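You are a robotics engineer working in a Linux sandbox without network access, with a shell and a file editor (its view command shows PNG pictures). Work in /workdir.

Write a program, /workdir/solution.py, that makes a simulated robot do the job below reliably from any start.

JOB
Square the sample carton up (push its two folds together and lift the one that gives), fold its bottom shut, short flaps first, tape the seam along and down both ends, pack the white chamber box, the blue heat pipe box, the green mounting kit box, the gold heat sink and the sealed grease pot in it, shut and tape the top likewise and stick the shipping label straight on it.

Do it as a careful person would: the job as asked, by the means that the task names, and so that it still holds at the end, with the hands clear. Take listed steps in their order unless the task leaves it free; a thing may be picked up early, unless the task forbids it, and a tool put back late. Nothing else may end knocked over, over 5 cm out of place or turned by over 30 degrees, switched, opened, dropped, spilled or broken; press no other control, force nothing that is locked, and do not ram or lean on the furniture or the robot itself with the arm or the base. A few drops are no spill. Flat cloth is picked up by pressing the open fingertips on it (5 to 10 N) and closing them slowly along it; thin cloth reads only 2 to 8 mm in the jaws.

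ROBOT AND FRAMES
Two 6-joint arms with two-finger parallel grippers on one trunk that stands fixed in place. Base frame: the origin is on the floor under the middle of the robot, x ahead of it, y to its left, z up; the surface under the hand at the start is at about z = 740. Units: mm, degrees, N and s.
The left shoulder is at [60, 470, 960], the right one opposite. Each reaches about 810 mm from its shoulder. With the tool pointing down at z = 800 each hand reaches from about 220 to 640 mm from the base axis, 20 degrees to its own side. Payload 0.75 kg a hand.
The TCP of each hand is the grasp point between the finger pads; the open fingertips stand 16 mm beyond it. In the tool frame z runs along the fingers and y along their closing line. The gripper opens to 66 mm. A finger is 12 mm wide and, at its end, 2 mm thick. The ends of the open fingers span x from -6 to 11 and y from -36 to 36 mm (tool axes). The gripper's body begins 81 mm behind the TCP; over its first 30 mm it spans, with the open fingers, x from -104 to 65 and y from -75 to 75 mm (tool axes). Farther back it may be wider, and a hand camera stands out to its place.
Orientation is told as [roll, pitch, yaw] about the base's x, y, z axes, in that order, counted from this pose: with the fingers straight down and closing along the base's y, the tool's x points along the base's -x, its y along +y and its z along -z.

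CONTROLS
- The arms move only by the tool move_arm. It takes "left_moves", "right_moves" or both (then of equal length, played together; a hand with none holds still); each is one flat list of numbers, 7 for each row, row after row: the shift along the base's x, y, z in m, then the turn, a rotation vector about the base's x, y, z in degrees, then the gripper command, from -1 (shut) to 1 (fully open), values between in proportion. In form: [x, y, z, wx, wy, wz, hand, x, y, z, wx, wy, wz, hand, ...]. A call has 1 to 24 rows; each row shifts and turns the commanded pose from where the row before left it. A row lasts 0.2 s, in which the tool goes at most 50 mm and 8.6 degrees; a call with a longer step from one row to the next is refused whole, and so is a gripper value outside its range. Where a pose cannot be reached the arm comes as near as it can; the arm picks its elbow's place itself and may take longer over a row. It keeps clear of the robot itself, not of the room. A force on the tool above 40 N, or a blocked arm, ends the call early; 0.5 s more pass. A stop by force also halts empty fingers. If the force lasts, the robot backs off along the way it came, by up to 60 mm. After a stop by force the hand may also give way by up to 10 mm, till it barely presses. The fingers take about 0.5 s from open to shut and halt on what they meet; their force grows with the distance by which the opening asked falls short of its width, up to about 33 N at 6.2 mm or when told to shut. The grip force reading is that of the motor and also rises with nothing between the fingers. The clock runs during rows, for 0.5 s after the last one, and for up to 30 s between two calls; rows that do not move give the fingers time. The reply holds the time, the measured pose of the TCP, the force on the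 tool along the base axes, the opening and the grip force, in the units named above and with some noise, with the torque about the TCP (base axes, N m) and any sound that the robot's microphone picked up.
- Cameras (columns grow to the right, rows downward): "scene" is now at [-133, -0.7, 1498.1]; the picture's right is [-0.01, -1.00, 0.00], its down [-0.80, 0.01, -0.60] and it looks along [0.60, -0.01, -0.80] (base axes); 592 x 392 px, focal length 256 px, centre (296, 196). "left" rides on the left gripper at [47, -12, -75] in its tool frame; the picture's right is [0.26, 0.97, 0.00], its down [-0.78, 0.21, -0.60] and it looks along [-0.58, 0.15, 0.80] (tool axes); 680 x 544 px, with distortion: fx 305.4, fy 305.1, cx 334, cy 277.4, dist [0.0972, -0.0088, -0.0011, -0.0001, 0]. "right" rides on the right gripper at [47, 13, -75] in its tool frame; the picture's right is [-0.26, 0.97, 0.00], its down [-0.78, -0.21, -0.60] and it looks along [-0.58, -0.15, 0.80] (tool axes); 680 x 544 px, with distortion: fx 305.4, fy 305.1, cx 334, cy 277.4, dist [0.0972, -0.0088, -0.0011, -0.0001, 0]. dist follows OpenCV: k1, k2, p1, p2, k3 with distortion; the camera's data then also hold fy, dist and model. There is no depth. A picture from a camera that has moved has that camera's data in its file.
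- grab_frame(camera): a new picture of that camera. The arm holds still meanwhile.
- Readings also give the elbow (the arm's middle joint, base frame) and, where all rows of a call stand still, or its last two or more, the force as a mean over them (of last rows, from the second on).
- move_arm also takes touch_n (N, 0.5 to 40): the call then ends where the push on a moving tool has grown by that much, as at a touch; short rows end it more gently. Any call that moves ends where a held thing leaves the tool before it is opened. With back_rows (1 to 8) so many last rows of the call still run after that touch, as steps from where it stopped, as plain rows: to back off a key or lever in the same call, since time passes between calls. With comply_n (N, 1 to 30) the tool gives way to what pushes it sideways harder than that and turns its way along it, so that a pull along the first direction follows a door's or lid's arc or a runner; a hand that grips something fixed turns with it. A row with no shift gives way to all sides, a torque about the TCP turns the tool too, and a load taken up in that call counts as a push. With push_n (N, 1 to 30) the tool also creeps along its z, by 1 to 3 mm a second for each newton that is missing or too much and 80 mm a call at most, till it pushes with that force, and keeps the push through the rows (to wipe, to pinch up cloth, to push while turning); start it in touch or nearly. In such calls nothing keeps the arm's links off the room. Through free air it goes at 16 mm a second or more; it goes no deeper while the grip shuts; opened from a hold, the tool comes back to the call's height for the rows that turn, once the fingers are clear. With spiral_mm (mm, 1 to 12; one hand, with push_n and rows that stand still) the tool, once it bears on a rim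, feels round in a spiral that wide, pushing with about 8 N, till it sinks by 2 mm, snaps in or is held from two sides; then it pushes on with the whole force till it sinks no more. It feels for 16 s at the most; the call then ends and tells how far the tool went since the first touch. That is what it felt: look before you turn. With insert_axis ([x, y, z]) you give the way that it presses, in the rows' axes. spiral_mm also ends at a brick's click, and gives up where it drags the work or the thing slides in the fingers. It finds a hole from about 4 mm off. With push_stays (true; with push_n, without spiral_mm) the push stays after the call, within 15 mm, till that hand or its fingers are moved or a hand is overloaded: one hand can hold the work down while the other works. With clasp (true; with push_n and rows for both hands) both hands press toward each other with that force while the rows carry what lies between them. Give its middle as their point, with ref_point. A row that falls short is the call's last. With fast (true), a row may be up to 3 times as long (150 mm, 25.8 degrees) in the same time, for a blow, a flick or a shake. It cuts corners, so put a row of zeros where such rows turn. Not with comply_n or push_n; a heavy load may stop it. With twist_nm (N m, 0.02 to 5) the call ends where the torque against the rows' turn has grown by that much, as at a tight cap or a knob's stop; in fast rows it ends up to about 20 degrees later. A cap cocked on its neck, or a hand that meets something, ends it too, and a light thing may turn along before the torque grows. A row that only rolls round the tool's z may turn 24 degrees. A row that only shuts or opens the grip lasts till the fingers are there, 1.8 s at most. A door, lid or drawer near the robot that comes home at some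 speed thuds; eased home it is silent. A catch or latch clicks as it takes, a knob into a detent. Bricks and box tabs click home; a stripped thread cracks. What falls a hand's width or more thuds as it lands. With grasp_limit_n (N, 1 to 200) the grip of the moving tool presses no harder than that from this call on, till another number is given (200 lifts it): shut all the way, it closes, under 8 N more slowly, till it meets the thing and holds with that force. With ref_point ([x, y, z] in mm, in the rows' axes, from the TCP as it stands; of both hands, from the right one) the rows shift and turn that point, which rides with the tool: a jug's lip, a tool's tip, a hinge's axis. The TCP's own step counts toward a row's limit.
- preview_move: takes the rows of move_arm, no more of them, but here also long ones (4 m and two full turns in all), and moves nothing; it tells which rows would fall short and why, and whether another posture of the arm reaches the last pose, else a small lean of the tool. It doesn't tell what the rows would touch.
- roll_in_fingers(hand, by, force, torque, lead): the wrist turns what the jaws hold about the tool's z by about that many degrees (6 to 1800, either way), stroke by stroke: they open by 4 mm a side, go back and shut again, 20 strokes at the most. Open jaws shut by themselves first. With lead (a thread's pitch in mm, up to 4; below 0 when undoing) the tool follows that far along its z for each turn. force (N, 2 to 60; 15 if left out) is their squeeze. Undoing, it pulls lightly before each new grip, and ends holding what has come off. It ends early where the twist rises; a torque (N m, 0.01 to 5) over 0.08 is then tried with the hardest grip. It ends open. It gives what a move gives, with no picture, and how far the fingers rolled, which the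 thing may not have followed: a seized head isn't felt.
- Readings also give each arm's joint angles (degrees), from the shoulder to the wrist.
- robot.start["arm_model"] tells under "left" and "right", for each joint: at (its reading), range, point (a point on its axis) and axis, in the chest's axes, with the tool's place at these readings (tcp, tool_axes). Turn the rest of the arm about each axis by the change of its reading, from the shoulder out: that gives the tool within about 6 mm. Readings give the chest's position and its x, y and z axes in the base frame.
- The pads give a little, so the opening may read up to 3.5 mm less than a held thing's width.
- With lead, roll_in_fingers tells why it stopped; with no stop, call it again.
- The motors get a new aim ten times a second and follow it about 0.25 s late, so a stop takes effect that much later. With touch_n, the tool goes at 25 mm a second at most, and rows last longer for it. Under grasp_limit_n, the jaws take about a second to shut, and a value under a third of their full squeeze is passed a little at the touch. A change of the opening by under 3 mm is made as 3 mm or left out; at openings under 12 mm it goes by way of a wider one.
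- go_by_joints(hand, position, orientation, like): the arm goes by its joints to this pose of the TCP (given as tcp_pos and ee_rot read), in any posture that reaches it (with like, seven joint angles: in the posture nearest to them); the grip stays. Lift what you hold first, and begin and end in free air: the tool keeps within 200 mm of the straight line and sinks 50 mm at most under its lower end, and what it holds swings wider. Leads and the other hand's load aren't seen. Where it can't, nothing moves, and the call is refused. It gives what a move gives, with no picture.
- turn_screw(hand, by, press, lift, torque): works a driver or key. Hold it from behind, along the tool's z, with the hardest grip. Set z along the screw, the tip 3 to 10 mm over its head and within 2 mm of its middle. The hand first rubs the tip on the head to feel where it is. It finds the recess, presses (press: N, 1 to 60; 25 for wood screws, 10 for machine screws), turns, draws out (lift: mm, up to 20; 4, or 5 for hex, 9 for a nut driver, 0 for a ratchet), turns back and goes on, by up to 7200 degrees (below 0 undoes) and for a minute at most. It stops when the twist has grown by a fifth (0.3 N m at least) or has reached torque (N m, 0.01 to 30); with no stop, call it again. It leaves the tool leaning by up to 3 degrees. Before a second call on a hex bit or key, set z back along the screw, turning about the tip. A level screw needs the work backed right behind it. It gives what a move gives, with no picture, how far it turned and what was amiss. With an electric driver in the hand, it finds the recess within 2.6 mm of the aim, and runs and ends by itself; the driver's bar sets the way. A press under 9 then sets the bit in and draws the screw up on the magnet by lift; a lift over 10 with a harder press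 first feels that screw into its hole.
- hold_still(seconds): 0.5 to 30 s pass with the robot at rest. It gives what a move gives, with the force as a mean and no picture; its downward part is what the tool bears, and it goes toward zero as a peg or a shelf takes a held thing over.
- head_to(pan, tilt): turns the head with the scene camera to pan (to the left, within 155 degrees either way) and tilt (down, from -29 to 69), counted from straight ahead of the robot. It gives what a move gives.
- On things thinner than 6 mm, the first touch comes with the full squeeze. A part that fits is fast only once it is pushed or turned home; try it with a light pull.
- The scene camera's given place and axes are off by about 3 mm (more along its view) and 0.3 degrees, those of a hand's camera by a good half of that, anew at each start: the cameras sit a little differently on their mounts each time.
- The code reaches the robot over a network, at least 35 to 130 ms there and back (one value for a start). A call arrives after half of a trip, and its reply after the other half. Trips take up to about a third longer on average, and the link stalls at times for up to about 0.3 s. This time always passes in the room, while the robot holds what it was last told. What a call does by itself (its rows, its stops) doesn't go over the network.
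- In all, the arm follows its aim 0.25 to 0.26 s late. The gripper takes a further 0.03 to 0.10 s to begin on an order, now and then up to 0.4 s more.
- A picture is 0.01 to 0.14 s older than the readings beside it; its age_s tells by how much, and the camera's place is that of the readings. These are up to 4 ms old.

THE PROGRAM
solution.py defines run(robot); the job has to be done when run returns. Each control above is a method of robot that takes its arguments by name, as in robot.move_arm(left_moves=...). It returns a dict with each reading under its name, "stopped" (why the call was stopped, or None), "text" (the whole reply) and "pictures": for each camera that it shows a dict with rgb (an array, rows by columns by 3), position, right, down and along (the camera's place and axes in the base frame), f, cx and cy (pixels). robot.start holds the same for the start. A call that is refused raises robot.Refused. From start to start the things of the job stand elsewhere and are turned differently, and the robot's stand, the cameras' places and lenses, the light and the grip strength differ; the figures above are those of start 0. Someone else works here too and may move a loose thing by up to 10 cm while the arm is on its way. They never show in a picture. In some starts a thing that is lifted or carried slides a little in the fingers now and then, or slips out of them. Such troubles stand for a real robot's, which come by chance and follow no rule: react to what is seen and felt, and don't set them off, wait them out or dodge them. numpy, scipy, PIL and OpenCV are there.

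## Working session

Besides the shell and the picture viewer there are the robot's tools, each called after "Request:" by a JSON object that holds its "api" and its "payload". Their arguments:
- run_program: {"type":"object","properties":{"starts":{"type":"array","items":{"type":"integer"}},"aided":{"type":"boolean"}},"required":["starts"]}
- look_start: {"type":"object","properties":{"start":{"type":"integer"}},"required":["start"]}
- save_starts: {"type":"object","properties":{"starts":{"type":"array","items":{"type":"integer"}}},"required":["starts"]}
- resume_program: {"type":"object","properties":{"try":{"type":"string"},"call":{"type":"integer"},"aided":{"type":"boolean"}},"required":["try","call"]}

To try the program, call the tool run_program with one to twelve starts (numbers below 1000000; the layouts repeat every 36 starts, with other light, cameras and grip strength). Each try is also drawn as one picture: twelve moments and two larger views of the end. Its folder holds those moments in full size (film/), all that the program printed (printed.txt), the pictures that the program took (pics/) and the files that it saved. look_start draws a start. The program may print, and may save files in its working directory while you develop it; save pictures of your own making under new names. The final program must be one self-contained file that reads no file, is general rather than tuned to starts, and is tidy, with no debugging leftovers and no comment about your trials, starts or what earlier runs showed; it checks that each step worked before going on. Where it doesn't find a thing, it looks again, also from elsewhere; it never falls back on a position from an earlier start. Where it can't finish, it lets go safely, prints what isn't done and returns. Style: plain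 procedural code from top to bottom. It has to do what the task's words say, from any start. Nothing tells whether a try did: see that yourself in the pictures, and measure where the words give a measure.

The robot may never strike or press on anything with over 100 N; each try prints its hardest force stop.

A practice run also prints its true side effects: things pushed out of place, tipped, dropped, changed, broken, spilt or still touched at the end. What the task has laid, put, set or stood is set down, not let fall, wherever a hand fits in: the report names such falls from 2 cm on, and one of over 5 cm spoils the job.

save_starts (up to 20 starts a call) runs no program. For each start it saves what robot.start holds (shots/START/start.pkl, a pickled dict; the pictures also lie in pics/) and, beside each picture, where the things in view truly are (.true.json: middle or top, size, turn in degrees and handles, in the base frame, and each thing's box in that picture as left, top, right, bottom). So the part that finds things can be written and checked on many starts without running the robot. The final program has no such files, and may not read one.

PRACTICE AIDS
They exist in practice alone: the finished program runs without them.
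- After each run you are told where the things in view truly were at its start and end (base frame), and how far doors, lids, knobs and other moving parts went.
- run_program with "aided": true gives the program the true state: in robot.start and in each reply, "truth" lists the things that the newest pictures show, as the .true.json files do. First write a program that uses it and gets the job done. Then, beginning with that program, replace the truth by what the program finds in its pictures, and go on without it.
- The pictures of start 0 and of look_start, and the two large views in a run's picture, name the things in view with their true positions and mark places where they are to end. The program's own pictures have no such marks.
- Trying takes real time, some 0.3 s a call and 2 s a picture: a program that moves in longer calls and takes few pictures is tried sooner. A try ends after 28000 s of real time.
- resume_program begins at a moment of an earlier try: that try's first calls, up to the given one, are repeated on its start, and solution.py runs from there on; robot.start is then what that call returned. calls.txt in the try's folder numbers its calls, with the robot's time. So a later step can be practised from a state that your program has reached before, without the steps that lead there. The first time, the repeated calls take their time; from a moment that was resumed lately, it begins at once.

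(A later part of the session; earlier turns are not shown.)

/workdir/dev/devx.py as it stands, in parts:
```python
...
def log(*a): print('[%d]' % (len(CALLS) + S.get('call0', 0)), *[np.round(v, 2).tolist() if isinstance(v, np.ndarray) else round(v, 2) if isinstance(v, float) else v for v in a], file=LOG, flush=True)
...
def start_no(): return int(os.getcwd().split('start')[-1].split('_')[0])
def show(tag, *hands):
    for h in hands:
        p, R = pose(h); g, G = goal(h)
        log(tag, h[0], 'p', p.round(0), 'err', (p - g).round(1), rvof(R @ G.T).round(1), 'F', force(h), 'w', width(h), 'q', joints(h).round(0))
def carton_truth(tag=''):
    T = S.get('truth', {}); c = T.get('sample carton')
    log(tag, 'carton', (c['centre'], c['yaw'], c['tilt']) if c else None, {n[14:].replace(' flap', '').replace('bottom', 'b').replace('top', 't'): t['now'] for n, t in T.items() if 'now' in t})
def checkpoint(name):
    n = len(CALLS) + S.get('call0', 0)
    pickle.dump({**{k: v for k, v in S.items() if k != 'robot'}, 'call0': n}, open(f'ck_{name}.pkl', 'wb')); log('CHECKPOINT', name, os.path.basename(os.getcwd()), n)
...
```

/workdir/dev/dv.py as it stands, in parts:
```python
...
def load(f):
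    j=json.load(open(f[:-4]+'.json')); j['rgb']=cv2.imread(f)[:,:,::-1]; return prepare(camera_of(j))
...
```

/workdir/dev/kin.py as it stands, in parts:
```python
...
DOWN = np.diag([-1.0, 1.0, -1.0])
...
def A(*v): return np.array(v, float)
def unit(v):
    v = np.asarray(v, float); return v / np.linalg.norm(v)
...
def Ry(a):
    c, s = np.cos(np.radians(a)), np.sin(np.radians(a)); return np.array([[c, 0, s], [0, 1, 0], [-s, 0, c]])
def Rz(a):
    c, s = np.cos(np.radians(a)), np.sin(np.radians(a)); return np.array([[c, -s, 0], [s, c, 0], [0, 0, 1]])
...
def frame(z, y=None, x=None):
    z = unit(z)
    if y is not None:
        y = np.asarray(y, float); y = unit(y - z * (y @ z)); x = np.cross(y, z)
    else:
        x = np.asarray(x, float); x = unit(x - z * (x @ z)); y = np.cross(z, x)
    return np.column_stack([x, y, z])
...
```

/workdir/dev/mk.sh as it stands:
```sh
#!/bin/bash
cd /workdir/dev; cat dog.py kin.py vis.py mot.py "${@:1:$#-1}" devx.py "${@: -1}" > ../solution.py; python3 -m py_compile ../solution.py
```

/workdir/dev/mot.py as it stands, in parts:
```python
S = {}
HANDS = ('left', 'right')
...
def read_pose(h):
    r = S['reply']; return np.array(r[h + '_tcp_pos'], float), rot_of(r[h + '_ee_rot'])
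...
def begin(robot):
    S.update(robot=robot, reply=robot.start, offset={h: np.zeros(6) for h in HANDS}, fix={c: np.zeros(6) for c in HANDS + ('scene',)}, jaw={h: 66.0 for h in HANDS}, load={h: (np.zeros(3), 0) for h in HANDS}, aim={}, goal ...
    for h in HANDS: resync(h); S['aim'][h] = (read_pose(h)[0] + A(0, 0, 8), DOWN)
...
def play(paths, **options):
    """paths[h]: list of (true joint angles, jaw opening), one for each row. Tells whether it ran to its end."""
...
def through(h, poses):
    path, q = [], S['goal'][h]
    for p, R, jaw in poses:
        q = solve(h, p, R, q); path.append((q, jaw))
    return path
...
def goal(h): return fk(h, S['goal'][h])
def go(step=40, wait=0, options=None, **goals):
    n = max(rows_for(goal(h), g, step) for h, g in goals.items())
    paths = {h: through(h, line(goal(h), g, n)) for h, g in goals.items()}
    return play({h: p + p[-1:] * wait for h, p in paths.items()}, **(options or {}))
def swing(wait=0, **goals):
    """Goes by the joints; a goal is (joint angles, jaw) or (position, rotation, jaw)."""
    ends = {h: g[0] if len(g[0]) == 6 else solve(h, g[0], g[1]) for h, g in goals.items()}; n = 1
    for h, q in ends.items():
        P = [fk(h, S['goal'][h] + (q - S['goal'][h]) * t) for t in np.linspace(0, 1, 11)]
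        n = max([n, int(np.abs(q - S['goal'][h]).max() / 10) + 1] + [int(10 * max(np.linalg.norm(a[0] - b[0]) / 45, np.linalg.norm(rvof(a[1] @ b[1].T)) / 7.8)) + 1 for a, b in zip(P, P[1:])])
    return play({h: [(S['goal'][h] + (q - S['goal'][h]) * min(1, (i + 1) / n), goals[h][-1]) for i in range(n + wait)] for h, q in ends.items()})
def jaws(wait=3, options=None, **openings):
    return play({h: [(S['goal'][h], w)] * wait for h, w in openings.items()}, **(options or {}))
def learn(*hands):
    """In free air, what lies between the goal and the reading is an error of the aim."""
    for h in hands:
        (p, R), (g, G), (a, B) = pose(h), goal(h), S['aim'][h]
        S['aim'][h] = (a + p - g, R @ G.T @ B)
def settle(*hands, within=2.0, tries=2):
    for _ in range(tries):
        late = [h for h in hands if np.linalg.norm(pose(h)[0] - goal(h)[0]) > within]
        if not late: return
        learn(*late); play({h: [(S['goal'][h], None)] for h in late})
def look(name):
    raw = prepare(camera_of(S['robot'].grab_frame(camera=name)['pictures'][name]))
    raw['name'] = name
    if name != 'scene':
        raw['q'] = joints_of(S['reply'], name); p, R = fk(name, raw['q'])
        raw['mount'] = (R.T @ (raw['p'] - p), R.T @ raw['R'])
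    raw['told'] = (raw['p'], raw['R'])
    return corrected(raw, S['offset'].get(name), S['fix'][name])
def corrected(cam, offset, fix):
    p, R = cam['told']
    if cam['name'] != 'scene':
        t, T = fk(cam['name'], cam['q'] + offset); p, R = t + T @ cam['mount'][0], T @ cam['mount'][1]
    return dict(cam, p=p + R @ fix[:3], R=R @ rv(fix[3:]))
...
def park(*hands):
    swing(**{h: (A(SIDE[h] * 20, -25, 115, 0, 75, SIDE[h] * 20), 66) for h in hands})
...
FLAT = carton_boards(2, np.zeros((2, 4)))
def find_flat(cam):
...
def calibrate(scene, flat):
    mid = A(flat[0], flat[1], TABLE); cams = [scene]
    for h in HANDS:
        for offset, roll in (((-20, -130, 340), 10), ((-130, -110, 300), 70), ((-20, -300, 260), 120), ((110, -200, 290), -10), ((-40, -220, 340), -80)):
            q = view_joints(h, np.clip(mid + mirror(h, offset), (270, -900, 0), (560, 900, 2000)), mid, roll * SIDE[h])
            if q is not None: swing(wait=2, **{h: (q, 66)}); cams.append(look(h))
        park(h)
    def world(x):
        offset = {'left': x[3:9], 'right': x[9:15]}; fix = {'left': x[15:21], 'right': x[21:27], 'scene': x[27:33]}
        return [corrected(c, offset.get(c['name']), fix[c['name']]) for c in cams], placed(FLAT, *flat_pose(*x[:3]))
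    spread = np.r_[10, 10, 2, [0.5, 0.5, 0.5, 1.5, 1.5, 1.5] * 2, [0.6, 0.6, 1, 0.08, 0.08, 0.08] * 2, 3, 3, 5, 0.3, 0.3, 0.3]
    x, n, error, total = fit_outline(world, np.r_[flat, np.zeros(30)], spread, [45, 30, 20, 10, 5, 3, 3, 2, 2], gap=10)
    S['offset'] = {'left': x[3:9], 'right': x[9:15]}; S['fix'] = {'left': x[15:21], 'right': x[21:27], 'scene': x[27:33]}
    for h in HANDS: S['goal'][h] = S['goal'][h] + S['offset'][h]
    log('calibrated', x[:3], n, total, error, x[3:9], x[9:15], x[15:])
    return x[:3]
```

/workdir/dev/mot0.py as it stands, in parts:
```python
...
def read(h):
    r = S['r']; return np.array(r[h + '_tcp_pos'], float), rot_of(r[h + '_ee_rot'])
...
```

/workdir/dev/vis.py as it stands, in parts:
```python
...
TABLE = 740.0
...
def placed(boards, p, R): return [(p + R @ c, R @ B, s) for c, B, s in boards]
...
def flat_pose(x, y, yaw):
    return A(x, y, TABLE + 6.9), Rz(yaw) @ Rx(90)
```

View /workdir/v/m5.png

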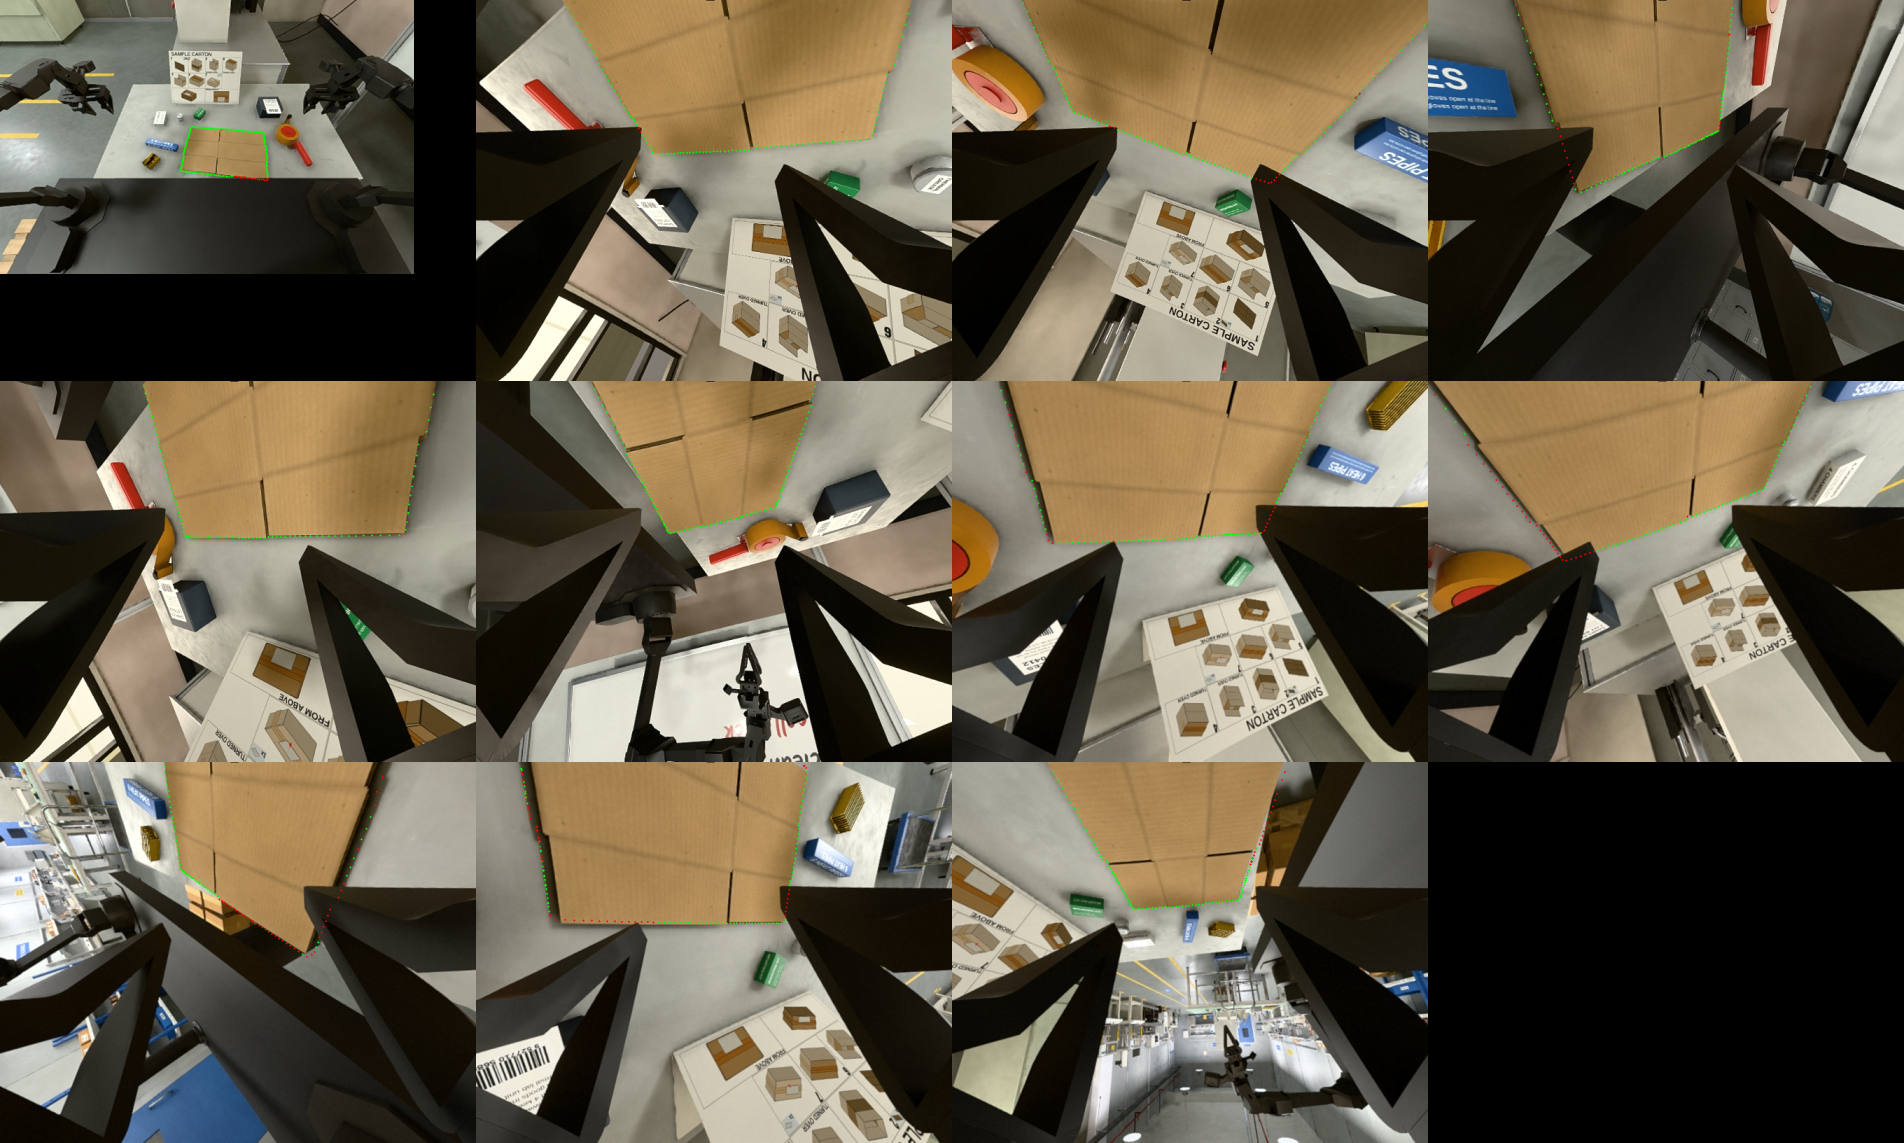

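```bash
cd /workdir/dev; python3 - <<'E'
s=open('mot.py').read()
s=s.replace("return [corrected(c, offset.get(c['name']), fix[c['name']]) for c in cams], placed(FLAT, *flat_pose(*x[:3]))","return [corrected(c, offset.get(c['name']), fix[c['name']] + slack) for c, slack in zip(cams, x[33:].reshape(-1, 6))], placed(FLAT, *flat_pose(*x[:3]))")
s=s.replace("3, 3, 5, 0.3, 0.3, 0.3]\n","3, 3, 5, 0.3, 0.3, 0.3, [1, 1, 1, 0.12, 0.12, 0.12] * len(cams)]\n")
s=s.replace("np.r_[flat, np.zeros(30)], spread","np.r_[flat, 0 * spread[3:]], spread").replace("x[9:15], x[15:])","x[9:15], x[15:33], np.abs(x[33:].reshape(-1, 6)).max(0))")
open('mot.py','w').write(s)
E
cat > e4.py <<'E'
WATCH = 900
UP = A(0, 0, 1)
def peek(tag, *cams):
    for c in cams or ('scene',): look(c)
    carton_truth(tag)
    g = S['truth'].get('tape gun') or next((t for n, t in S['truth'].items() if 'gun' in n or 'dispens' in n), None)
    if g and start_no() in (36, 72): log(tag, g)
def square(flat, tau, mode):
    e = Rz(flat[2]) @ A(1, 0, 0); a = np.cross(UP, e); c = A(flat[0], flat[1], TABLE)
    def right(theta, d, press, tau=tau):
        z = -e * np.sin(np.radians(tau)) - UP * np.cos(np.radians(tau)); R = frame(z, x=-a)
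        F = c + 35 * e + 2 * UP + 170 * (e * np.cos(np.radians(theta)) + UP * np.sin(np.radians(theta)))
        F = F + press * unit(c - 205 * e - F)
        return F + d * z - R @ A(0, -33, 16), R, 66
    def left(tilt, up=0, out=0):
        z = e * np.sin(np.radians(tilt)) - UP * np.cos(np.radians(tilt)); R = frame(z, x=-e)
        return c - (205 + out) * e + (up + 4) * UP - R @ A(0, 0, 16), R, 50
    r0 = right(2, 5, -14); l0 = left(25, 0, 8)
    swing(wait=1, right=(r0[0] + 70 * UP, r0[1], 66), left=(l0[0] + 70 * UP, l0[1], 50)); show('above', *HANDS); settle(*HANDS); show('settled', *HANDS)
    go(step=15, wait=1, right=r0, left=l0); show('down', *HANDS); peek('down', 'right', 'left', 'scene')
    go(step=6, wait=1, right=right(2, 5, 8), left=left(25, 0, -4)); show('pushed', *HANDS); peek('pushed', 'right')
    last = 2
    for goal_theta in (15, 40, 70, 90):
        T = np.linspace(last, goal_theta, int((goal_theta - last) / 4) + 2)[1:]; last = goal_theta
        play({'right': through('right', [right(t, np.interp(t, (2, 40), (5, 20)), np.interp(t, (2, 15, 50), (8, 6, 0))) for t in T]), 'left': through('left', [left(np.interp(t, (30, 80), (25, 40)), 0, -4) for t in T])})
        show('theta %d' % last, *HANDS); peek('theta %d' % last)
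    p, R = goal('right'); go(step=10, wait=4, right=(p + 50 * e + 10 * UP, R, 66)); peek('half released')
    p, R = goal('right'); go(step=15, wait=4, right=(p + 70 * e + 30 * UP, R, 66)); peek('released', 'right', 'scene')
    S['reply'] = S['robot'].hold_still(seconds=5); peek('later'); checkpoint('sq')
def gun_test(flat, hold):
    look('scene'); log(list(S['truth']))
    g = next(t for n, t in S['truth'].items() if 'gun' in n or 'dispens' in n); log(g)
    G = Rz(g['yaw']); grip = A(*g['centre']) + G @ A(-45, -17, 0); grip[2] = 769
    R = G @ DOWN
    swing(wait=1, right=(grip + 110 * UP, R, 50)); settle('right'); peek('over', 'right'); show('over', 'right')
    go(step=20, wait=1, right=(grip - 4 * UP, R, 50)); show('at', 'right'); peek('at', 'right')
    jaws(right=0, wait=4); show('gripped', 'right'); peek('gripped', 'right')
    S['load']['right'] = (R.T @ G @ A(65, 15, 0), 0.3)
    go(step=15, wait=3, right=(grip + 120 * UP, R, 0)); show('lifted', 'right'); peek('lifted', 'right', 'scene')
    mid = A(flat[0], flat[1] - 40, TABLE + 11)
    def gun(contact, phi):
        Gn = np.column_stack([-UP, A(1, 0, 0), A(0, -1, 0)]) @ Rz(-phi)
        return contact + 12 * UP + Gn @ A(-45 - 141, -17 + 52, -4), Gn @ DOWN, 0
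    go(right=(A(400, -350, 1010), R, 0))
    if hold:
        p = A(flat[0], flat[1] + 90, TABLE + 40); Rl = frame(A(0, -0.5, -1), x=A(0, 1, 0))
        swing(wait=1, left=(p, Rl, 66)); settle('left'); go(step=10, left=(p - 32 * UP, Rl, 66)); show('hold', 'left')
    else:
        swing(wait=1, left=(mid + A(0, 200, 150), frame(A(0, -1, -0.45), x=-UP) @ Ry(20), 66))
    swing(wait=2, right=gun(mid + A(80, 0, 50), -20)); show('hang', 'right'); settle('right'); show('hang', 'right'); peek('hang', 'left', 'right', 'scene')
    go(step=8, wait=2, right=gun(mid + A(80, 0, -6), -20)); show('press', 'right'); peek('press', 'left', 'right')
    for x in (40, -20, -60):
        go(step=10, wait=1, right=gun(mid + A(x, 0, -6), -20)); show('roll', 'right'); peek('roll', 'left', 'right')
    checkpoint('rolled')
    for phi in (10, 30, 40):
        go(step=12, wait=1, right=gun(mid + A(-60, 0, -6), phi)); show('cut', 'right'); peek('cut', 'left')
    go(step=10, wait=1, right=gun(mid + A(-80, 0, 50), 40)); show('away', 'right'); peek('away', 'left', 'right', 'scene')
def main(robot):
    begin(robot); park(*HANDS); S['reply'] = robot.head_to(pan=0, tilt=52); show('parked', *HANDS); learn(*HANDS)
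    cam = look('scene'); flat = find_flat(cam); log('flat', flat); carton_truth()
    S['flat'] = flat = calibrate(cam, flat); checkpoint('cal')
    n = start_no()
    if n == 0: square(flat, 35, 0)
    elif n == 108: square(flat, 48, 0)
    elif n == 36: gun_test(flat, False)
    elif n == 72: gun_test(flat, True)
    else:
        p, R = A(400, -300, 950), DOWN
        S['reply'] = robot.go_by_joints(hand='right', position=p.tolist(), orientation=[0, 0, 0]); log(read_pose('right')[0], S['reply']['right_ee_rot'], S['reply']['time_s'])
        S['reply'] = robot.move_arm(right_moves=[0, 0, 0, 0, 0, 0, 1] * 3); log(read_pose('right')[0], S['reply']['time_s'])
        S['reply'] = robot.go_by_joints(hand='right', position=p.tolist(), orientation=[0, 0, 0]); log(read_pose('right')[0], S['reply']['time_s'])
        S['reply'] = robot.go_by_joints(hand='right', position=(p + A(0, 0, 20)).tolist(), orientation=[0, 0, 0]); log(read_pose('right')[0], S['reply']['time_s'])
E
./mk.sh e4.py; grep -l -i "gun" ../shots/0/pics/*.true.json; python3 -c "
import json
for t in json.load(open('/workdir/shots/5/pics/000_scene.true.json'))['things']: print(t['name'],end='; ')"
```

```text
sample carton; white chamber box; sample carton inside; blue heat pipe box; green mounting kit box; gold heat sink; sealed grease pot; shipping label; sample carton back wall; sample carton back bottom flap; sample carton front bottom flap; sample carton back top flap; sample carton left wall; sample carton left bottom flap; sample carton front top flap; sample carton left top flap; 
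```

```bash
cd /workdir; cat shots/*/pics/*.true.json | grep -o '"name": "[^"]*"' | sort | uniq -c; grep -l -i "tape" shots/*/pics/*.true.json | head -20
```

```text
    108 "name": "blue heat pipe box"
    108 "name": "gold heat sink"
    108 "name": "green mounting kit box"
     21 "name": "red tape gun"
    105 "name": "sample carton back bottom flap"
    105 "name": "sample carton back top flap"
    105 "name": "sample carton back wall"
     96 "name": "sample carton front bottom flap"
    108 "name": "sample carton front top flap"
    108 "name": "sample carton inside"
    108 "name": "sample carton left bottom flap"
    108 "name": "sample carton left top flap"
    108 "name": "sample carton left wall"
     99 "name": "sample carton"
    108 "name": "sealed grease pot"
    108 "name": "shipping label"
    108 "name": "white chamber box"
shots/1/pics/000_left.true.json
shots/1/pics/000_right.true.json
shots/1/pics/000_scene.true.json
shots/13/pics/000_left.true.json
shots/13/pics/000_right.true.json
shots/13/pics/000_scene.true.json
shots/17/pics/000_left.true.json
shots/17/pics/000_right.true.json
shots/17/pics/000_scene.true.json
shots/18/pics/000_left.true.json
shots/18/pics/000_right.true.json
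shots/18/pics/000_scene.true.json
shots/2/pics/000_left.true.json
shots/2/pics/000_right.true.json
shots/2/pics/000_scene.true.json
shots/23/pics/000_left.true.json
shots/23/pics/000_right.true.json
shots/23/pics/000_scene.true.json
shots/8/pics/000_left.true.json
shots/8/pics/000_right.true.json
```

Request:
{"api": "run_program", "payload": {"starts": [0,36,72,108,1,5], "aided": true}}

```text
start 0: the program ran to its end; ended at 81 s after 50 calls; force stops 0; side effects: sample carton left is still touched; picture: runs/007_start0/film.png
truly, at the start (base frame, mm): sample carton middle [404.0, -34.0, 742.0], turned -72.0 degrees; white chamber box middle [250.0, 243.0, 754.0], turned -126.0 degrees; sample carton inside top [362.0, -47.0, 828.0], turned -72.0 degrees; blue heat pipe box middle [433.0, 216.0, 753.0], turned -177.0 degrees; green mounting kit box middle [607.0, -48.0, 755.0], turned -88.0 degrees; gold heat sink middle [363.0, 372.0, 755.0], turned -146.0 degrees; sealed grease pot middle [579.0, 124.0, 757.0], turned -157.0 degrees; shipping label middle [605.0, -424.0, 815.0], turned -77.0 degrees; sample carton front bottom flap middle [315.0, -62.0, 742.0], turned to 0.0 degrees (shut 90.0, open 0.0); sample carton back bottom flap middle [367.0, -224.0, 752.0], turned to 0.0 degrees (shut 90.0, open 0.0); sample carton left bottom flap middle [308.0, -28.0, 749.0], turned to 0.0 degrees (shut 90.0, open 0.0); sample carton back wall middle [456.0, -195.0, 752.0], turned to 178.0 degrees (shut 90.0, open 0.0); sample carton left wall middle [394.0, 0.0, 749.0], turned to 2.0 degrees (shut 90.0, open 0.0); sample carton front top flap middle [494.0, -5.0, 742.0], turned to 0.0 degrees (shut 90.0, open 0.0); sample carton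 left top flap middle [479.0, 27.0, 749.0], turned to 0.0 degrees (shut 90.0, open 0.0); sample carton back top flap middle [546.0, -167.0, 752.0], turned to 0.0 degrees (shut 90.0, open 0.0)
truly, at the end (base frame, mm): sample carton middle [410.0, -34.0, 742.0], turned -71.0 degrees; white chamber box middle [250.0, 243.0, 754.0], turned -126.0 degrees; sample carton inside top [368.0, -49.0, 828.0], turned -71.0 degrees; blue heat pipe box middle [433.0, 216.0, 753.0], turned -177.0 degrees; green mounting kit box middle [607.0, -48.0, 755.0], turned -88.0 degrees; gold heat sink middle [363.0, 372.0, 755.0], turned -146.0 degrees; sealed grease pot middle [579.0, 124.0, 757.0], turned -157.0 degrees; shipping label middle [605.0, -424.0, 815.0], turned -77.0 degrees; sample carton left wall middle [399.0, -1.0, 748.0], turned to 2.0 degrees (shut 90.0, open 0.0); sample carton left bottom flap middle [314.0, -30.0, 748.0], turned to 0.2 degrees (shut 90.0, open 0.0); sample carton left top flap middle [484.0, 28.0, 748.0], turned to 0.2 degrees (shut 90.0, open 0.0); sample carton front bottom flap middle [321.0, -65.0, 742.0], turned to 0.0 degrees (shut 90.0, open 0.0); sample carton front top flap middle [499.0, -3.0, 742.0], turned to 0.1 degrees (shut 90.0, open 0.0); sample carton back wall middle [466.0, -195.0, 752.0], turned to 178.0 degrees (shut 90.0, open 0.0); sample carton back bottom flap middle [377.0, -225.0, 752.0], turned to 0.1 degrees (shut 90.0, open 0.0); sample carton back top flap middle [554.0, -164.0, 751.0], turned to 0.4 degrees (shut 90.0, open 0.0)
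truly, parts that move: sample carton front bottom flap turns from 90 (shut) to 0 (open) degrees: 0 at the start, 0 to 0 on the way, 0 at the end; sample carton back bottom flap turns from 90 (shut) to 0 (open) degrees: 0 at the start, 0 to 0.1 on the way, 0.1 at the end; sample carton left bottom flap turns from 90 (shut) to 0 (open) degrees: 0 at the start, 0 to 0.3 on the way, 0.2 at the end; sample carton back wall turns from 90 (shut) to 0 (open) degrees: 178 at the start, 178 to 178 on the way, 178 at the end; sample carton left wall turns from 90 (shut) to 0 (open) degrees: 2 at the start, 2 to 2.1 on the way, 2 at the end; sample carton front top flap turns from 90 (shut) to 0 (open) degrees: 0 at the start, -0.3 to 0.1 on the way, 0.1 at the end; sample carton left top flap turns from 90 (shut) to 0 (open) degrees: 0 at the start, 0 to 0.3 on the way, 0.2 at the end; sample carton back top flap turns from 90 (shut) to 0 (open) degrees: 0 at the start, 0 to 0.4 on the way, 0.4 at the end

start 36: the program ran to its end; ended at 92 s after 67 calls; force stops 0; side effects: sample gun is still touched; picture: runs/007_start36/film.png
truly, at the start (base frame, mm): sample carton middle [404.0, -34.0, 742.0], turned -72.0 degrees; white chamber box middle [250.0, 243.0, 754.0], turned -126.0 degrees; sample carton inside top [362.0, -47.0, 828.0], turned -72.0 degrees; blue heat pipe box middle [433.0, 216.0, 753.0], turned -177.0 degrees; green mounting kit box middle [607.0, -48.0, 755.0], turned -88.0 degrees; gold heat sink middle [363.0, 372.0, 755.0], turned -146.0 degrees; sealed grease pot middle [579.0, 124.0, 757.0], turned -157.0 degrees; shipping label middle [605.0, -424.0, 815.0], turned -77.0 degrees; sample carton back bottom flap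 middle [367.0, -224.0, 752.0], turned to 0.0 degrees (shut 90.0, open 0.0); sample carton front bottom flap middle [315.0, -62.0, 742.0], turned to 0.0 degrees (shut 90.0, open 0.0); sample carton left bottom flap middle [308.0, -28.0, 749.0], turned to 0.0 degrees (shut 90.0, open 0.0); sample carton left wall middle [394.0, 0.0, 749.0], turned to 2.0 degrees (shut 90.0, open 0.0); sample carton back wall middle [456.0, -195.0, 752.0], turned to 178.0 degrees (shut 90.0, open 0.0); sample carton left top flap middle [479.0, 27.0, 749.0], turned to 0.0 degrees (shut 90.0, open 0.0); sample carton front top flap middle [494.0, -5.0, 742.0], turned to 0.0 degrees (shut 90.0, open 0.0); sample carton back top flap middle [546.0, -167.0, 752.0], turned to 0.0 degrees (shut 90.0, open 0.0)
truly, at the end (base frame, mm): white chamber box middle [250.0, 243.0, 754.0], turned -126.0 degrees; sample carton inside top [362.0, -47.0, 828.0], turned -72.0 degrees; blue heat pipe box middle [433.0, 216.0, 753.0], turned -177.0 degrees; green mounting kit box middle [607.0, -48.0, 755.0], turned -88.0 degrees; gold heat sink middle [363.0, 372.0, 755.0], turned -146.0 degrees; sealed grease pot middle [579.0, 124.0, 757.0], turned -157.0 degrees; shipping label middle [605.0, -424.0, 815.0], turned -77.0 degrees; red tape gun middle [479.0, -129.0, 891.0], turned 140.0 degrees; sample carton left top flap middle [479.0, 27.0, 749.0], turned to 0.0 degrees (shut 90.0, open 0.0); sample carton left wall middle [394.0, 0.0, 749.0], turned to 2.0 degrees (shut 90.0, open 0.0); sample carton front top flap middle [494.0, -5.0, 742.0], turned to 0.0 degrees (shut 90.0, open 0.0); sample carton back top flap middle [546.0, -167.0, 751.0], turned to 0.2 degrees (shut 90.0, open 0.0); sample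 carton back wall middle [456.0, -195.0, 752.0], turned to 178.0 degrees (shut 90.0, open 0.0); sample carton left bottom flap middle [308.0, -28.0, 749.0], turned to 0.0 degrees (shut 90.0, open 0.0); sample carton front bottom flap middle [315.0, -62.0, 742.0], turned to -0.0 degrees (shut 90.0, open 0.0); sample carton back bottom flap middle [367.0, -224.0, 752.0], turned to 0.0 degrees (shut 90.0, open 0.0)
truly, parts that move: sample carton back bottom flap turns from 90 (shut) to 0 (open) degrees: 0 at the start, 0 to 0 on the way, 0 at the end; sample carton front bottom flap turns from 90 (shut) to 0 (open) degrees: 0 at the start, 0 to 0 on the way, -0 at the end; sample carton left bottom flap turns from 90 (shut) to 0 (open) degrees: 0 at the start, 0 to 0 on the way, 0 at the end; sample carton left wall turns from 90 (shut) to 0 (open) degrees: 2 at the start, 2 to 2 on the way, 2 at the end; sample carton back wall turns from 90 (shut) to 0 (open) degrees: 178 at the start, 178 to 178 on the way, 178 at the end; sample carton left top flap turns from 90 (shut) to 0 (open) degrees: 0 at the start, 0 to 0 on the way, 0 at the end; sample carton front top flap turns from 90 (shut) to 0 (open) degrees: 0 at the start, 0 to 0 on the way, 0 at the end; sample carton back top flap turns from 90 (shut) to 0 (open) degrees: 0 at the start, 0 to 0.2 on the way, 0.2 at the end

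start 72: the program ran to its end; ended at 97 s after 69 calls; force stops 0; side effects: sample carton left is still touched; sample carton left top is still touched; sample gun is still touched; picture: runs/007_start72/film.png
truly, at the start (base frame, mm): sample carton middle [404.0, -34.0, 742.0], turned -72.0 degrees; white chamber box middle [250.0, 243.0, 754.0], turned -126.0 degrees; sample carton inside top [362.0, -47.0, 828.0], turned -72.0 degrees; blue heat pipe box middle [433.0, 216.0, 753.0], turned -177.0 degrees; green mounting kit box middle [607.0, -48.0, 755.0], turned -88.0 degrees; gold heat sink middle [363.0, 373.0, 755.0], turned -146.0 degrees; sealed grease pot middle [579.0, 125.0, 757.0], turned -157.0 degrees; shipping label middle [605.0, -424.0, 815.0], turned -77.0 degrees; sample carton left wall middle [394.0, 0.0, 749.0], turned to 2.0 degrees (shut 90.0, open 0.0); sample carton left bottom flap middle [308.0, -28.0, 749.0], turned to 0.0 degrees (shut 90.0, open 0.0); sample carton left top flap middle [479.0, 27.0, 749.0], turned to 0.0 degrees (shut 90.0, open 0.0); sample carton front bottom flap middle [315.0, -62.0, 742.0], turned to 0.0 degrees (shut 90.0, open 0.0); sample carton front top flap middle [494.0, -5.0, 742.0], turned to 0.0 degrees (shut 90.0, open 0.0); sample carton back bottom flap middle [367.0, -224.0, 752.0], turned to 0.0 degrees (shut 90.0, open 0.0); sample carton back wall middle [456.0, -195.0, 752.0], turned to 178.0 degrees (shut 90.0, open 0.0); sample carton back top flap middle [546.0, -167.0, 752.0], turned to 0.0 degrees (shut 90.0, open 0.0)
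truly, at the end (base frame, mm): white chamber box middle [250.0, 243.0, 754.0], turned -126.0 degrees; sample carton inside top [366.0, -54.0, 828.0], turned -72.0 degrees; blue heat pipe box middle [433.0, 216.0, 753.0], turned -177.0 degrees; green mounting kit box middle [607.0, -48.0, 755.0], turned -88.0 degrees; gold heat sink middle [363.0, 373.0, 755.0], turned -146.0 degrees; sealed grease pot middle [579.0, 125.0, 757.0], turned -157.0 degrees; shipping label middle [605.0, -424.0, 815.0], turned -77.0 degrees; sample carton left wall middle [398.0, -7.0, 748.0], turned to 2.0 degrees (shut 90.0, open 0.0); sample carton left top flap middle [483.0, 21.0, 748.0], turned to 0.2 degrees (shut 90.0, open 0.0); red tape gun middle [479.0, -128.0, 885.0], turned 141.0 degrees; sample carton left bottom flap middle [312.0, -35.0, 748.0], turned to 0.0 degrees (shut 90.0, open 0.0); sample carton front bottom flap middle [319.0, -69.0, 742.0], turned to 0.0 degrees (shut 90.0, open 0.0); sample carton back wall middle [461.0, -202.0, 752.0], turned to 178.0 degrees (shut 90.0, open 0.0); sample carton back top flap middle [550.0, -173.0, 751.0], turned to 0.4 degrees (shut 90.0, open 0.0); sample carton back bottom flap middle [372.0, -231.0, 752.0], turned to 0.0 degrees (shut 90.0, open 0.0); carton leaflet middle [762.0, 55.0, 873.0], turned -87.0 degrees
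truly, parts that move: sample carton left wall turns from 90 (shut) to 0 (open) degrees: 2 at the start, 2 to 2 on the way, 2 at the end; sample carton left bottom flap turns from 90 (shut) to 0 (open) degrees: 0 at the start, 0 to 0 on the way, 0 at the end; sample carton left top flap turns from 90 (shut) to 0 (open) degrees: 0 at the start, 0 to 0.2 on the way, 0.2 at the end; sample carton front bottom flap turns from 90 (shut) to 0 (open) degrees: 0 at the start, 0 to 0 on the way, 0 at the end; sample carton front top flap turns from 90 (shut) to 0 (open) degrees: 0 at the start, 0 to 0.1 on the way, 0.1 at the end; sample carton back bottom flap turns from 90 (shut) to 0 (open) degrees: 0 at the start, 0 to 0 on the way, 0 at the end; sample carton back wall turns from 90 (shut) to 0 (open) degrees: 178 at the start, 178 to 178 on the way, 178 at the end; sample carton back top flap turns from 90 (shut) to 0 (open) degrees: 0 at the start, 0 to 0.4 on the way, 0.4 at the end

start 108: the program ran to its end; ended at 79 s after 48 calls; force stops 2, the hardest at 54 N; side effects: none; picture: runs/007_start108/film.png
truly, at the start (base frame, mm): sample carton middle [404.0, -34.0, 742.0], turned -72.0 degrees; white chamber box middle [250.0, 243.0, 754.0], turned -126.0 degrees; sample carton inside top [362.0, -47.0, 828.0], turned -72.0 degrees; blue heat pipe box middle [433.0, 216.0, 753.0], turned -177.0 degrees; green mounting kit box middle [607.0, -48.0, 755.0], turned -88.0 degrees; gold heat sink middle [363.0, 372.0, 755.0], turned -146.0 degrees; sealed grease pot middle [579.0, 124.0, 757.0], turned -157.0 degrees; shipping label middle [605.0, -424.0, 815.0], turned -77.0 degrees; sample carton back bottom flap middle [367.0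, -224.0, 752.0], turned to 0.0 degrees (shut 90.0, open 0.0); sample carton front bottom flap middle [315.0, -62.0, 742.0], turned to 0.0 degrees (shut 90.0, open 0.0); sample carton left bottom flap middle [308.0, -28.0, 749.0], turned to 0.0 degrees (shut 90.0, open 0.0); sample carton back wall middle [456.0, -195.0, 752.0], turned to 178.0 degrees (shut 90.0, open 0.0); sample carton left wall middle [394.0, 0.0, 749.0], turned to 2.0 degrees (shut 90.0, open 0.0); sample carton back top flap middle [546.0, -167.0, 752.0], turned to 0.0 degrees (shut 90.0, open 0.0); sample carton front top flap middle [494.0, -5.0, 742.0], turned to 0.0 degrees (shut 90.0, open 0.0); sample carton left top flap middle [479.0, 27.0, 749.0], turned to 0.0 degrees (shut 90.0, open 0.0)
truly, at the end (base frame, mm): sample carton middle [408.0, -37.0, 742.0], turned -72.0 degrees; white chamber box middle [250.0, 243.0, 754.0], turned -126.0 degrees; sample carton inside top [365.0, -51.0, 828.0], turned -72.0 degrees; blue heat pipe box middle [433.0, 216.0, 753.0], turned -177.0 degrees; green mounting kit box middle [607.0, -48.0, 755.0], turned -88.0 degrees; gold heat sink middle [363.0, 372.0, 755.0], turned -146.0 degrees; sealed grease pot middle [579.0, 124.0, 757.0], turned -157.0 degrees; shipping label middle [605.0, -424.0, 815.0], turned -77.0 degrees; sample carton left wall middle [397.0, -4.0, 749.0], turned to 2.0 degrees (shut 90.0, open 0.0); sample carton left bottom flap middle [311.0, -31.0, 749.0], turned to 0.0 degrees (shut 90.0, open 0.0); sample carton left top flap middle [483.0, 24.0, 749.0], turned to 0.0 degrees (shut 90.0, open 0.0); sample carton front bottom flap middle [318.0, -66.0, 742.0], turned to 0.0 degrees (shut 90.0, open 0.0); sample carton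 front top flap middle [497.0, -8.0, 742.0], turned to 0.0 degrees (shut 90.0, open 0.0); sample carton back wall middle [459.0, -199.0, 752.0], turned to 178.0 degrees (shut 90.0, open 0.0); sample carton back top flap middle [549.0, -170.0, 752.0], turned to 0.0 degrees (shut 90.0, open 0.0); sample carton back bottom flap middle [370.0, -227.0, 752.0], turned to 0.0 degrees (shut 90.0, open 0.0)
truly, parts that move: sample carton back bottom flap turns from 90 (shut) to 0 (open) degrees: 0 at the start, 0 to 0 on the way, 0 at the end; sample carton front bottom flap turns from 90 (shut) to 0 (open) degrees: 0 at the start, 0 to 0 on the way, 0 at the end; sample carton left bottom flap turns from 90 (shut) to 0 (open) degrees: 0 at the start, 0 to 0 on the way, 0 at the end; sample carton back wall turns from 90 (shut) to 0 (open) degrees: 178 at the start, 178 to 178 on the way, 178 at the end; sample carton left wall turns from 90 (shut) to 0 (open) degrees: 2 at the start, 2 to 2 on the way, 2 at the end; sample carton back top flap turns from 90 (shut) to 0 (open) degrees: 0 at the start, 0 to 0 on the way, 0 at the end; sample carton front top flap turns from 90 (shut) to 0 (open) degrees: 0 at the start, 0 to 0 on the way, 0 at the end; sample carton left top flap turns from 90 (shut) to 0 (open) degrees: 0 at the start, 0 to 0 on the way, 0 at the end

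start 1: the program ran to its end; ended at 58 s after 31 calls; force stops 0; side effects: none; picture: runs/007_start1/film.png
truly, at the start (base frame, mm): sample carton middle [287.0, 6.0, 742.0], turned -90.0 degrees; white chamber box middle [241.0, 279.0, 754.0], turned -63.0 degrees; sample carton inside top [243.0, 6.0, 828.0], turned -90.0 degrees; blue heat pipe box middle [404.0, 230.0, 753.0], turned -85.0 degrees; green mounting kit box middle [534.0, -57.0, 755.0], turned -15.0 degrees; gold heat sink middle [331.0, 183.0, 755.0], turned -87.0 degrees; sealed grease pot middle [481.0, 207.0, 757.0], turned -32.0 degrees; shipping label middle [689.0, -315.0, 815.0], turned -78.0 degrees; sample carton back top flap middle [381.0, -164.0, 752.0], turned to 0.0 degrees (shut 90.0, open 0.0); sample carton front top flap middle [381.0, 6.0, 742.0], turned to 0.0 degrees (shut 90.0, open 0.0); sample carton back wall middle [287.0, -163.0, 752.0], turned to 178.0 degrees (shut 90.0, open 0.0); sample carton left top flap middle [377.0, 41.0, 749.0], turned to 0.0 degrees (shut 90.0, open 0.0); sample carton left wall middle [287.0, 42.0, 749.0], turned to 2.0 degrees (shut 90.0, open 0.0); sample carton back bottom flap middle [193.0, -163.0, 752.0], turned to 0.0 degrees (shut 90.0, open 0.0); sample carton left bottom flap middle [197.0, 42.0, 749.0], turned to 0.0 degrees (shut 90.0, open 0.0); red tape gun middle [369.0, -431.0, 769.0], turned 10.0 degrees
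truly, at the end (base frame, mm): white chamber box middle [241.0, 279.0, 754.0], turned -63.0 degrees; sample carton inside top [243.0, 6.0, 828.0], turned -90.0 degrees; blue heat pipe box middle [404.0, 230.0, 753.0], turned -85.0 degrees; green mounting kit box middle [534.0, -57.0, 755.0], turned -15.0 degrees; gold heat sink middle [331.0, 183.0, 755.0], turned -87.0 degrees; sealed grease pot middle [481.0, 207.0, 757.0], turned -32.0 degrees; shipping label middle [689.0, -315.0, 815.0], turned -78.0 degrees; red tape gun middle [369.0, -431.0, 769.0], turned 10.0 degrees; sample carton right top flap middle [377.0, -199.0, 745.0], turned to -0.0 degrees (shut 90.0, open 0.0); sample carton back top flap middle [381.0, -164.0, 752.0], turned to 0.0 degrees (shut 90.0, open 0.0); sample carton back wall middle [287.0, -163.0, 752.0], turned to 178.0 degrees (shut 90.0, open 0.0); sample carton back bottom flap middle [193.0, -163.0, 752.0], turned to 0.0 degrees (shut 90.0, open 0.0); label feeder middle [715.0, -310.0, 777.0], turned -78.0 degrees; sample carton front top flap middle [381.0, 6.0, 742.0], turned to 0.0 degrees (shut 90.0, open 0.0); sample carton left top flap middle [377.0, 41.0, 749.0], turned to 0.0 degrees (shut 90.0, open 0.0); sample carton left wall middle [287.0, 42.0, 749.0], turned to 2.0 degrees (shut 90.0, open 0.0)
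truly, parts that move: sample carton back top flap turns from 90 (shut) to 0 (open) degrees: 0 at the start, 0 to 0 on the way, 0 at the end; sample carton front top flap turns from 90 (shut) to 0 (open) degrees: 0 at the start, 0 to 0 on the way, 0 at the end; sample carton back wall turns from 90 (shut) to 0 (open) degrees: 178 at the start, 178 to 178 on the way, 178 at the end; sample carton left top flap turns from 90 (shut) to 0 (open) degrees: 0 at the start, 0 to 0 on the way, 0 at the end; sample carton left wall turns from 90 (shut) to 0 (open) degrees: 2 at the start, 2 to 2 on the way, 2 at the end; sample carton back bottom flap turns from 90 (shut) to 0 (open) degrees: 0 at the start, 0 to 0 on the way, 0 at the end; sample carton left bottom flap turns from 90 (shut) to 0 (open) degrees: 0 at the start, 0 to 0 on the way, 0 at the end; sample carton front bottom flap turns from 90 (shut) to 0 (open) degrees: 0 at the start, 0 to 0 on the way, 0 at the end

start 5: the program ran to its end; ended at 57 s after 31 calls; force stops 0; side effects: none; picture: runs/007_start5/film.png
truly, at the start (base frame, mm): sample carton middle [378.0, -3.0, 742.0], turned -97.0 degrees; white chamber box middle [585.0, 276.0, 754.0], turned 0.0 degrees; sample carton inside top [333.0, 2.0, 828.0], turned -97.0 degrees; blue heat pipe box middle [400.0, 239.0, 753.0], turned -105.0 degrees; green mounting kit box middle [621.0, 49.0, 755.0], turned 150.0 degrees; gold heat sink middle [302.0, 273.0, 755.0], turned -34.0 degrees; sealed grease pot middle [591.0, 162.0, 757.0], turned -23.0 degrees; shipping label middle [623.0, -363.0, 815.0], turned -89.0 degrees; sample carton back wall middle [358.0, -172.0, 752.0], turned to 178.0 degrees (shut 90.0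, open 0.0); sample carton back bottom flap middle [264.0, -161.0, 752.0], turned to 0.0 degrees (shut 90.0, open 0.0); sample carton front bottom flap middle [284.0, 8.0, 742.0], turned to 0.0 degrees (shut 90.0, open 0.0); sample carton back top flap middle [451.0, -183.0, 752.0], turned to 0.0 degrees (shut 90.0, open 0.0); sample carton left wall middle [382.0, 32.0, 749.0], turned to 2.0 degrees (shut 90.0, open 0.0); sample carton left bottom flap middle [292.0, 42.0, 749.0], turned to 0.0 degrees (shut 90.0, open 0.0); sample carton front top flap middle [471.0, -14.0, 742.0], turned to 0.0 degrees (shut 90.0, open 0.0); sample carton left top flap middle [471.0, 21.0, 749.0], turned to 0.0 degrees (shut 90.0, open 0.0)
truly, at the end (base frame, mm): white chamber box middle [585.0, 276.0, 754.0], turned 0.0 degrees; sample carton inside top [333.0, 2.0, 828.0], turned -97.0 degrees; blue heat pipe box middle [400.0, 239.0, 753.0], turned -105.0 degrees; green mounting kit box middle [621.0, 49.0, 755.0], turned 150.0 degrees; gold heat sink middle [302.0, 273.0, 755.0], turned -34.0 degrees; sealed grease pot middle [591.0, 162.0, 757.0], turned -23.0 degrees; shipping label middle [623.0, -363.0, 815.0], turned -89.0 degrees; red tape gun middle [419.0, -431.0, 769.0], turned 10.0 degrees; sample carton back top flap middle [451.0, -183.0, 752.0], turned to 0.0 degrees (shut 90.0, open 0.0); sample carton back wall middle [358.0, -172.0, 752.0], turned to 178.0 degrees (shut 90.0, open 0.0); sample carton back bottom flap middle [264.0, -161.0, 752.0], turned to 0.0 degrees (shut 90.0, open 0.0); label feeder middle [649.0, -362.0, 777.0], turned -89.0 degrees; sample carton front top flap middle [471.0, -14.0, 742.0], turned to 0.0 degrees (shut 90.0, open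 0.0); sample carton left top flap middle [471.0, 21.0, 749.0], turned to 0.0 degrees (shut 90.0, open 0.0); sample carton left wall middle [382.0, 32.0, 749.0], turned to 2.0 degrees (shut 90.0, open 0.0); sample carton front bottom flap middle [284.0, 8.0, 742.0], turned to 0.0 degrees (shut 90.0, open 0.0)
truly, parts that move: sample carton back wall turns from 90 (shut) to 0 (open) degrees: 178 at the start, 178 to 178 on the way, 178 at the end; sample carton back bottom flap turns from 90 (shut) to 0 (open) degrees: 0 at the start, 0 to 0 on the way, 0 at the end; sample carton front bottom flap turns from 90 (shut) to 0 (open) degrees: 0 at the start, 0 to 0 on the way, 0 at the end; sample carton back top flap turns from 90 (shut) to 0 (open) degrees: 0 at the start, 0 to 0 on the way, 0 at the end; sample carton left wall turns from 90 (shut) to 0 (open) degrees: 2 at the start, 2 to 2 on the way, 2 at the end; sample carton left bottom flap turns from 90 (shut) to 0 (open) degrees: 0 at the start, 0 to 0 on the way, 0 at the end; sample carton front top flap turns from 90 (shut) to 0 (open) degrees: 0 at the start, 0 to 0 on the way, 0 at the end; sample carton left top flap turns from 90 (shut) to 0 (open) degrees: 0 at the start, 0 to 0 on the way, 0 at the end
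```

```bash
cd /workdir; ls runs
```

```text
002_start1
004_start0
005_start0
005_start5
006_start0
006_start1
006_start5
007_start0
007_start1
007_start108
007_start36
007_start5
007_start72
```

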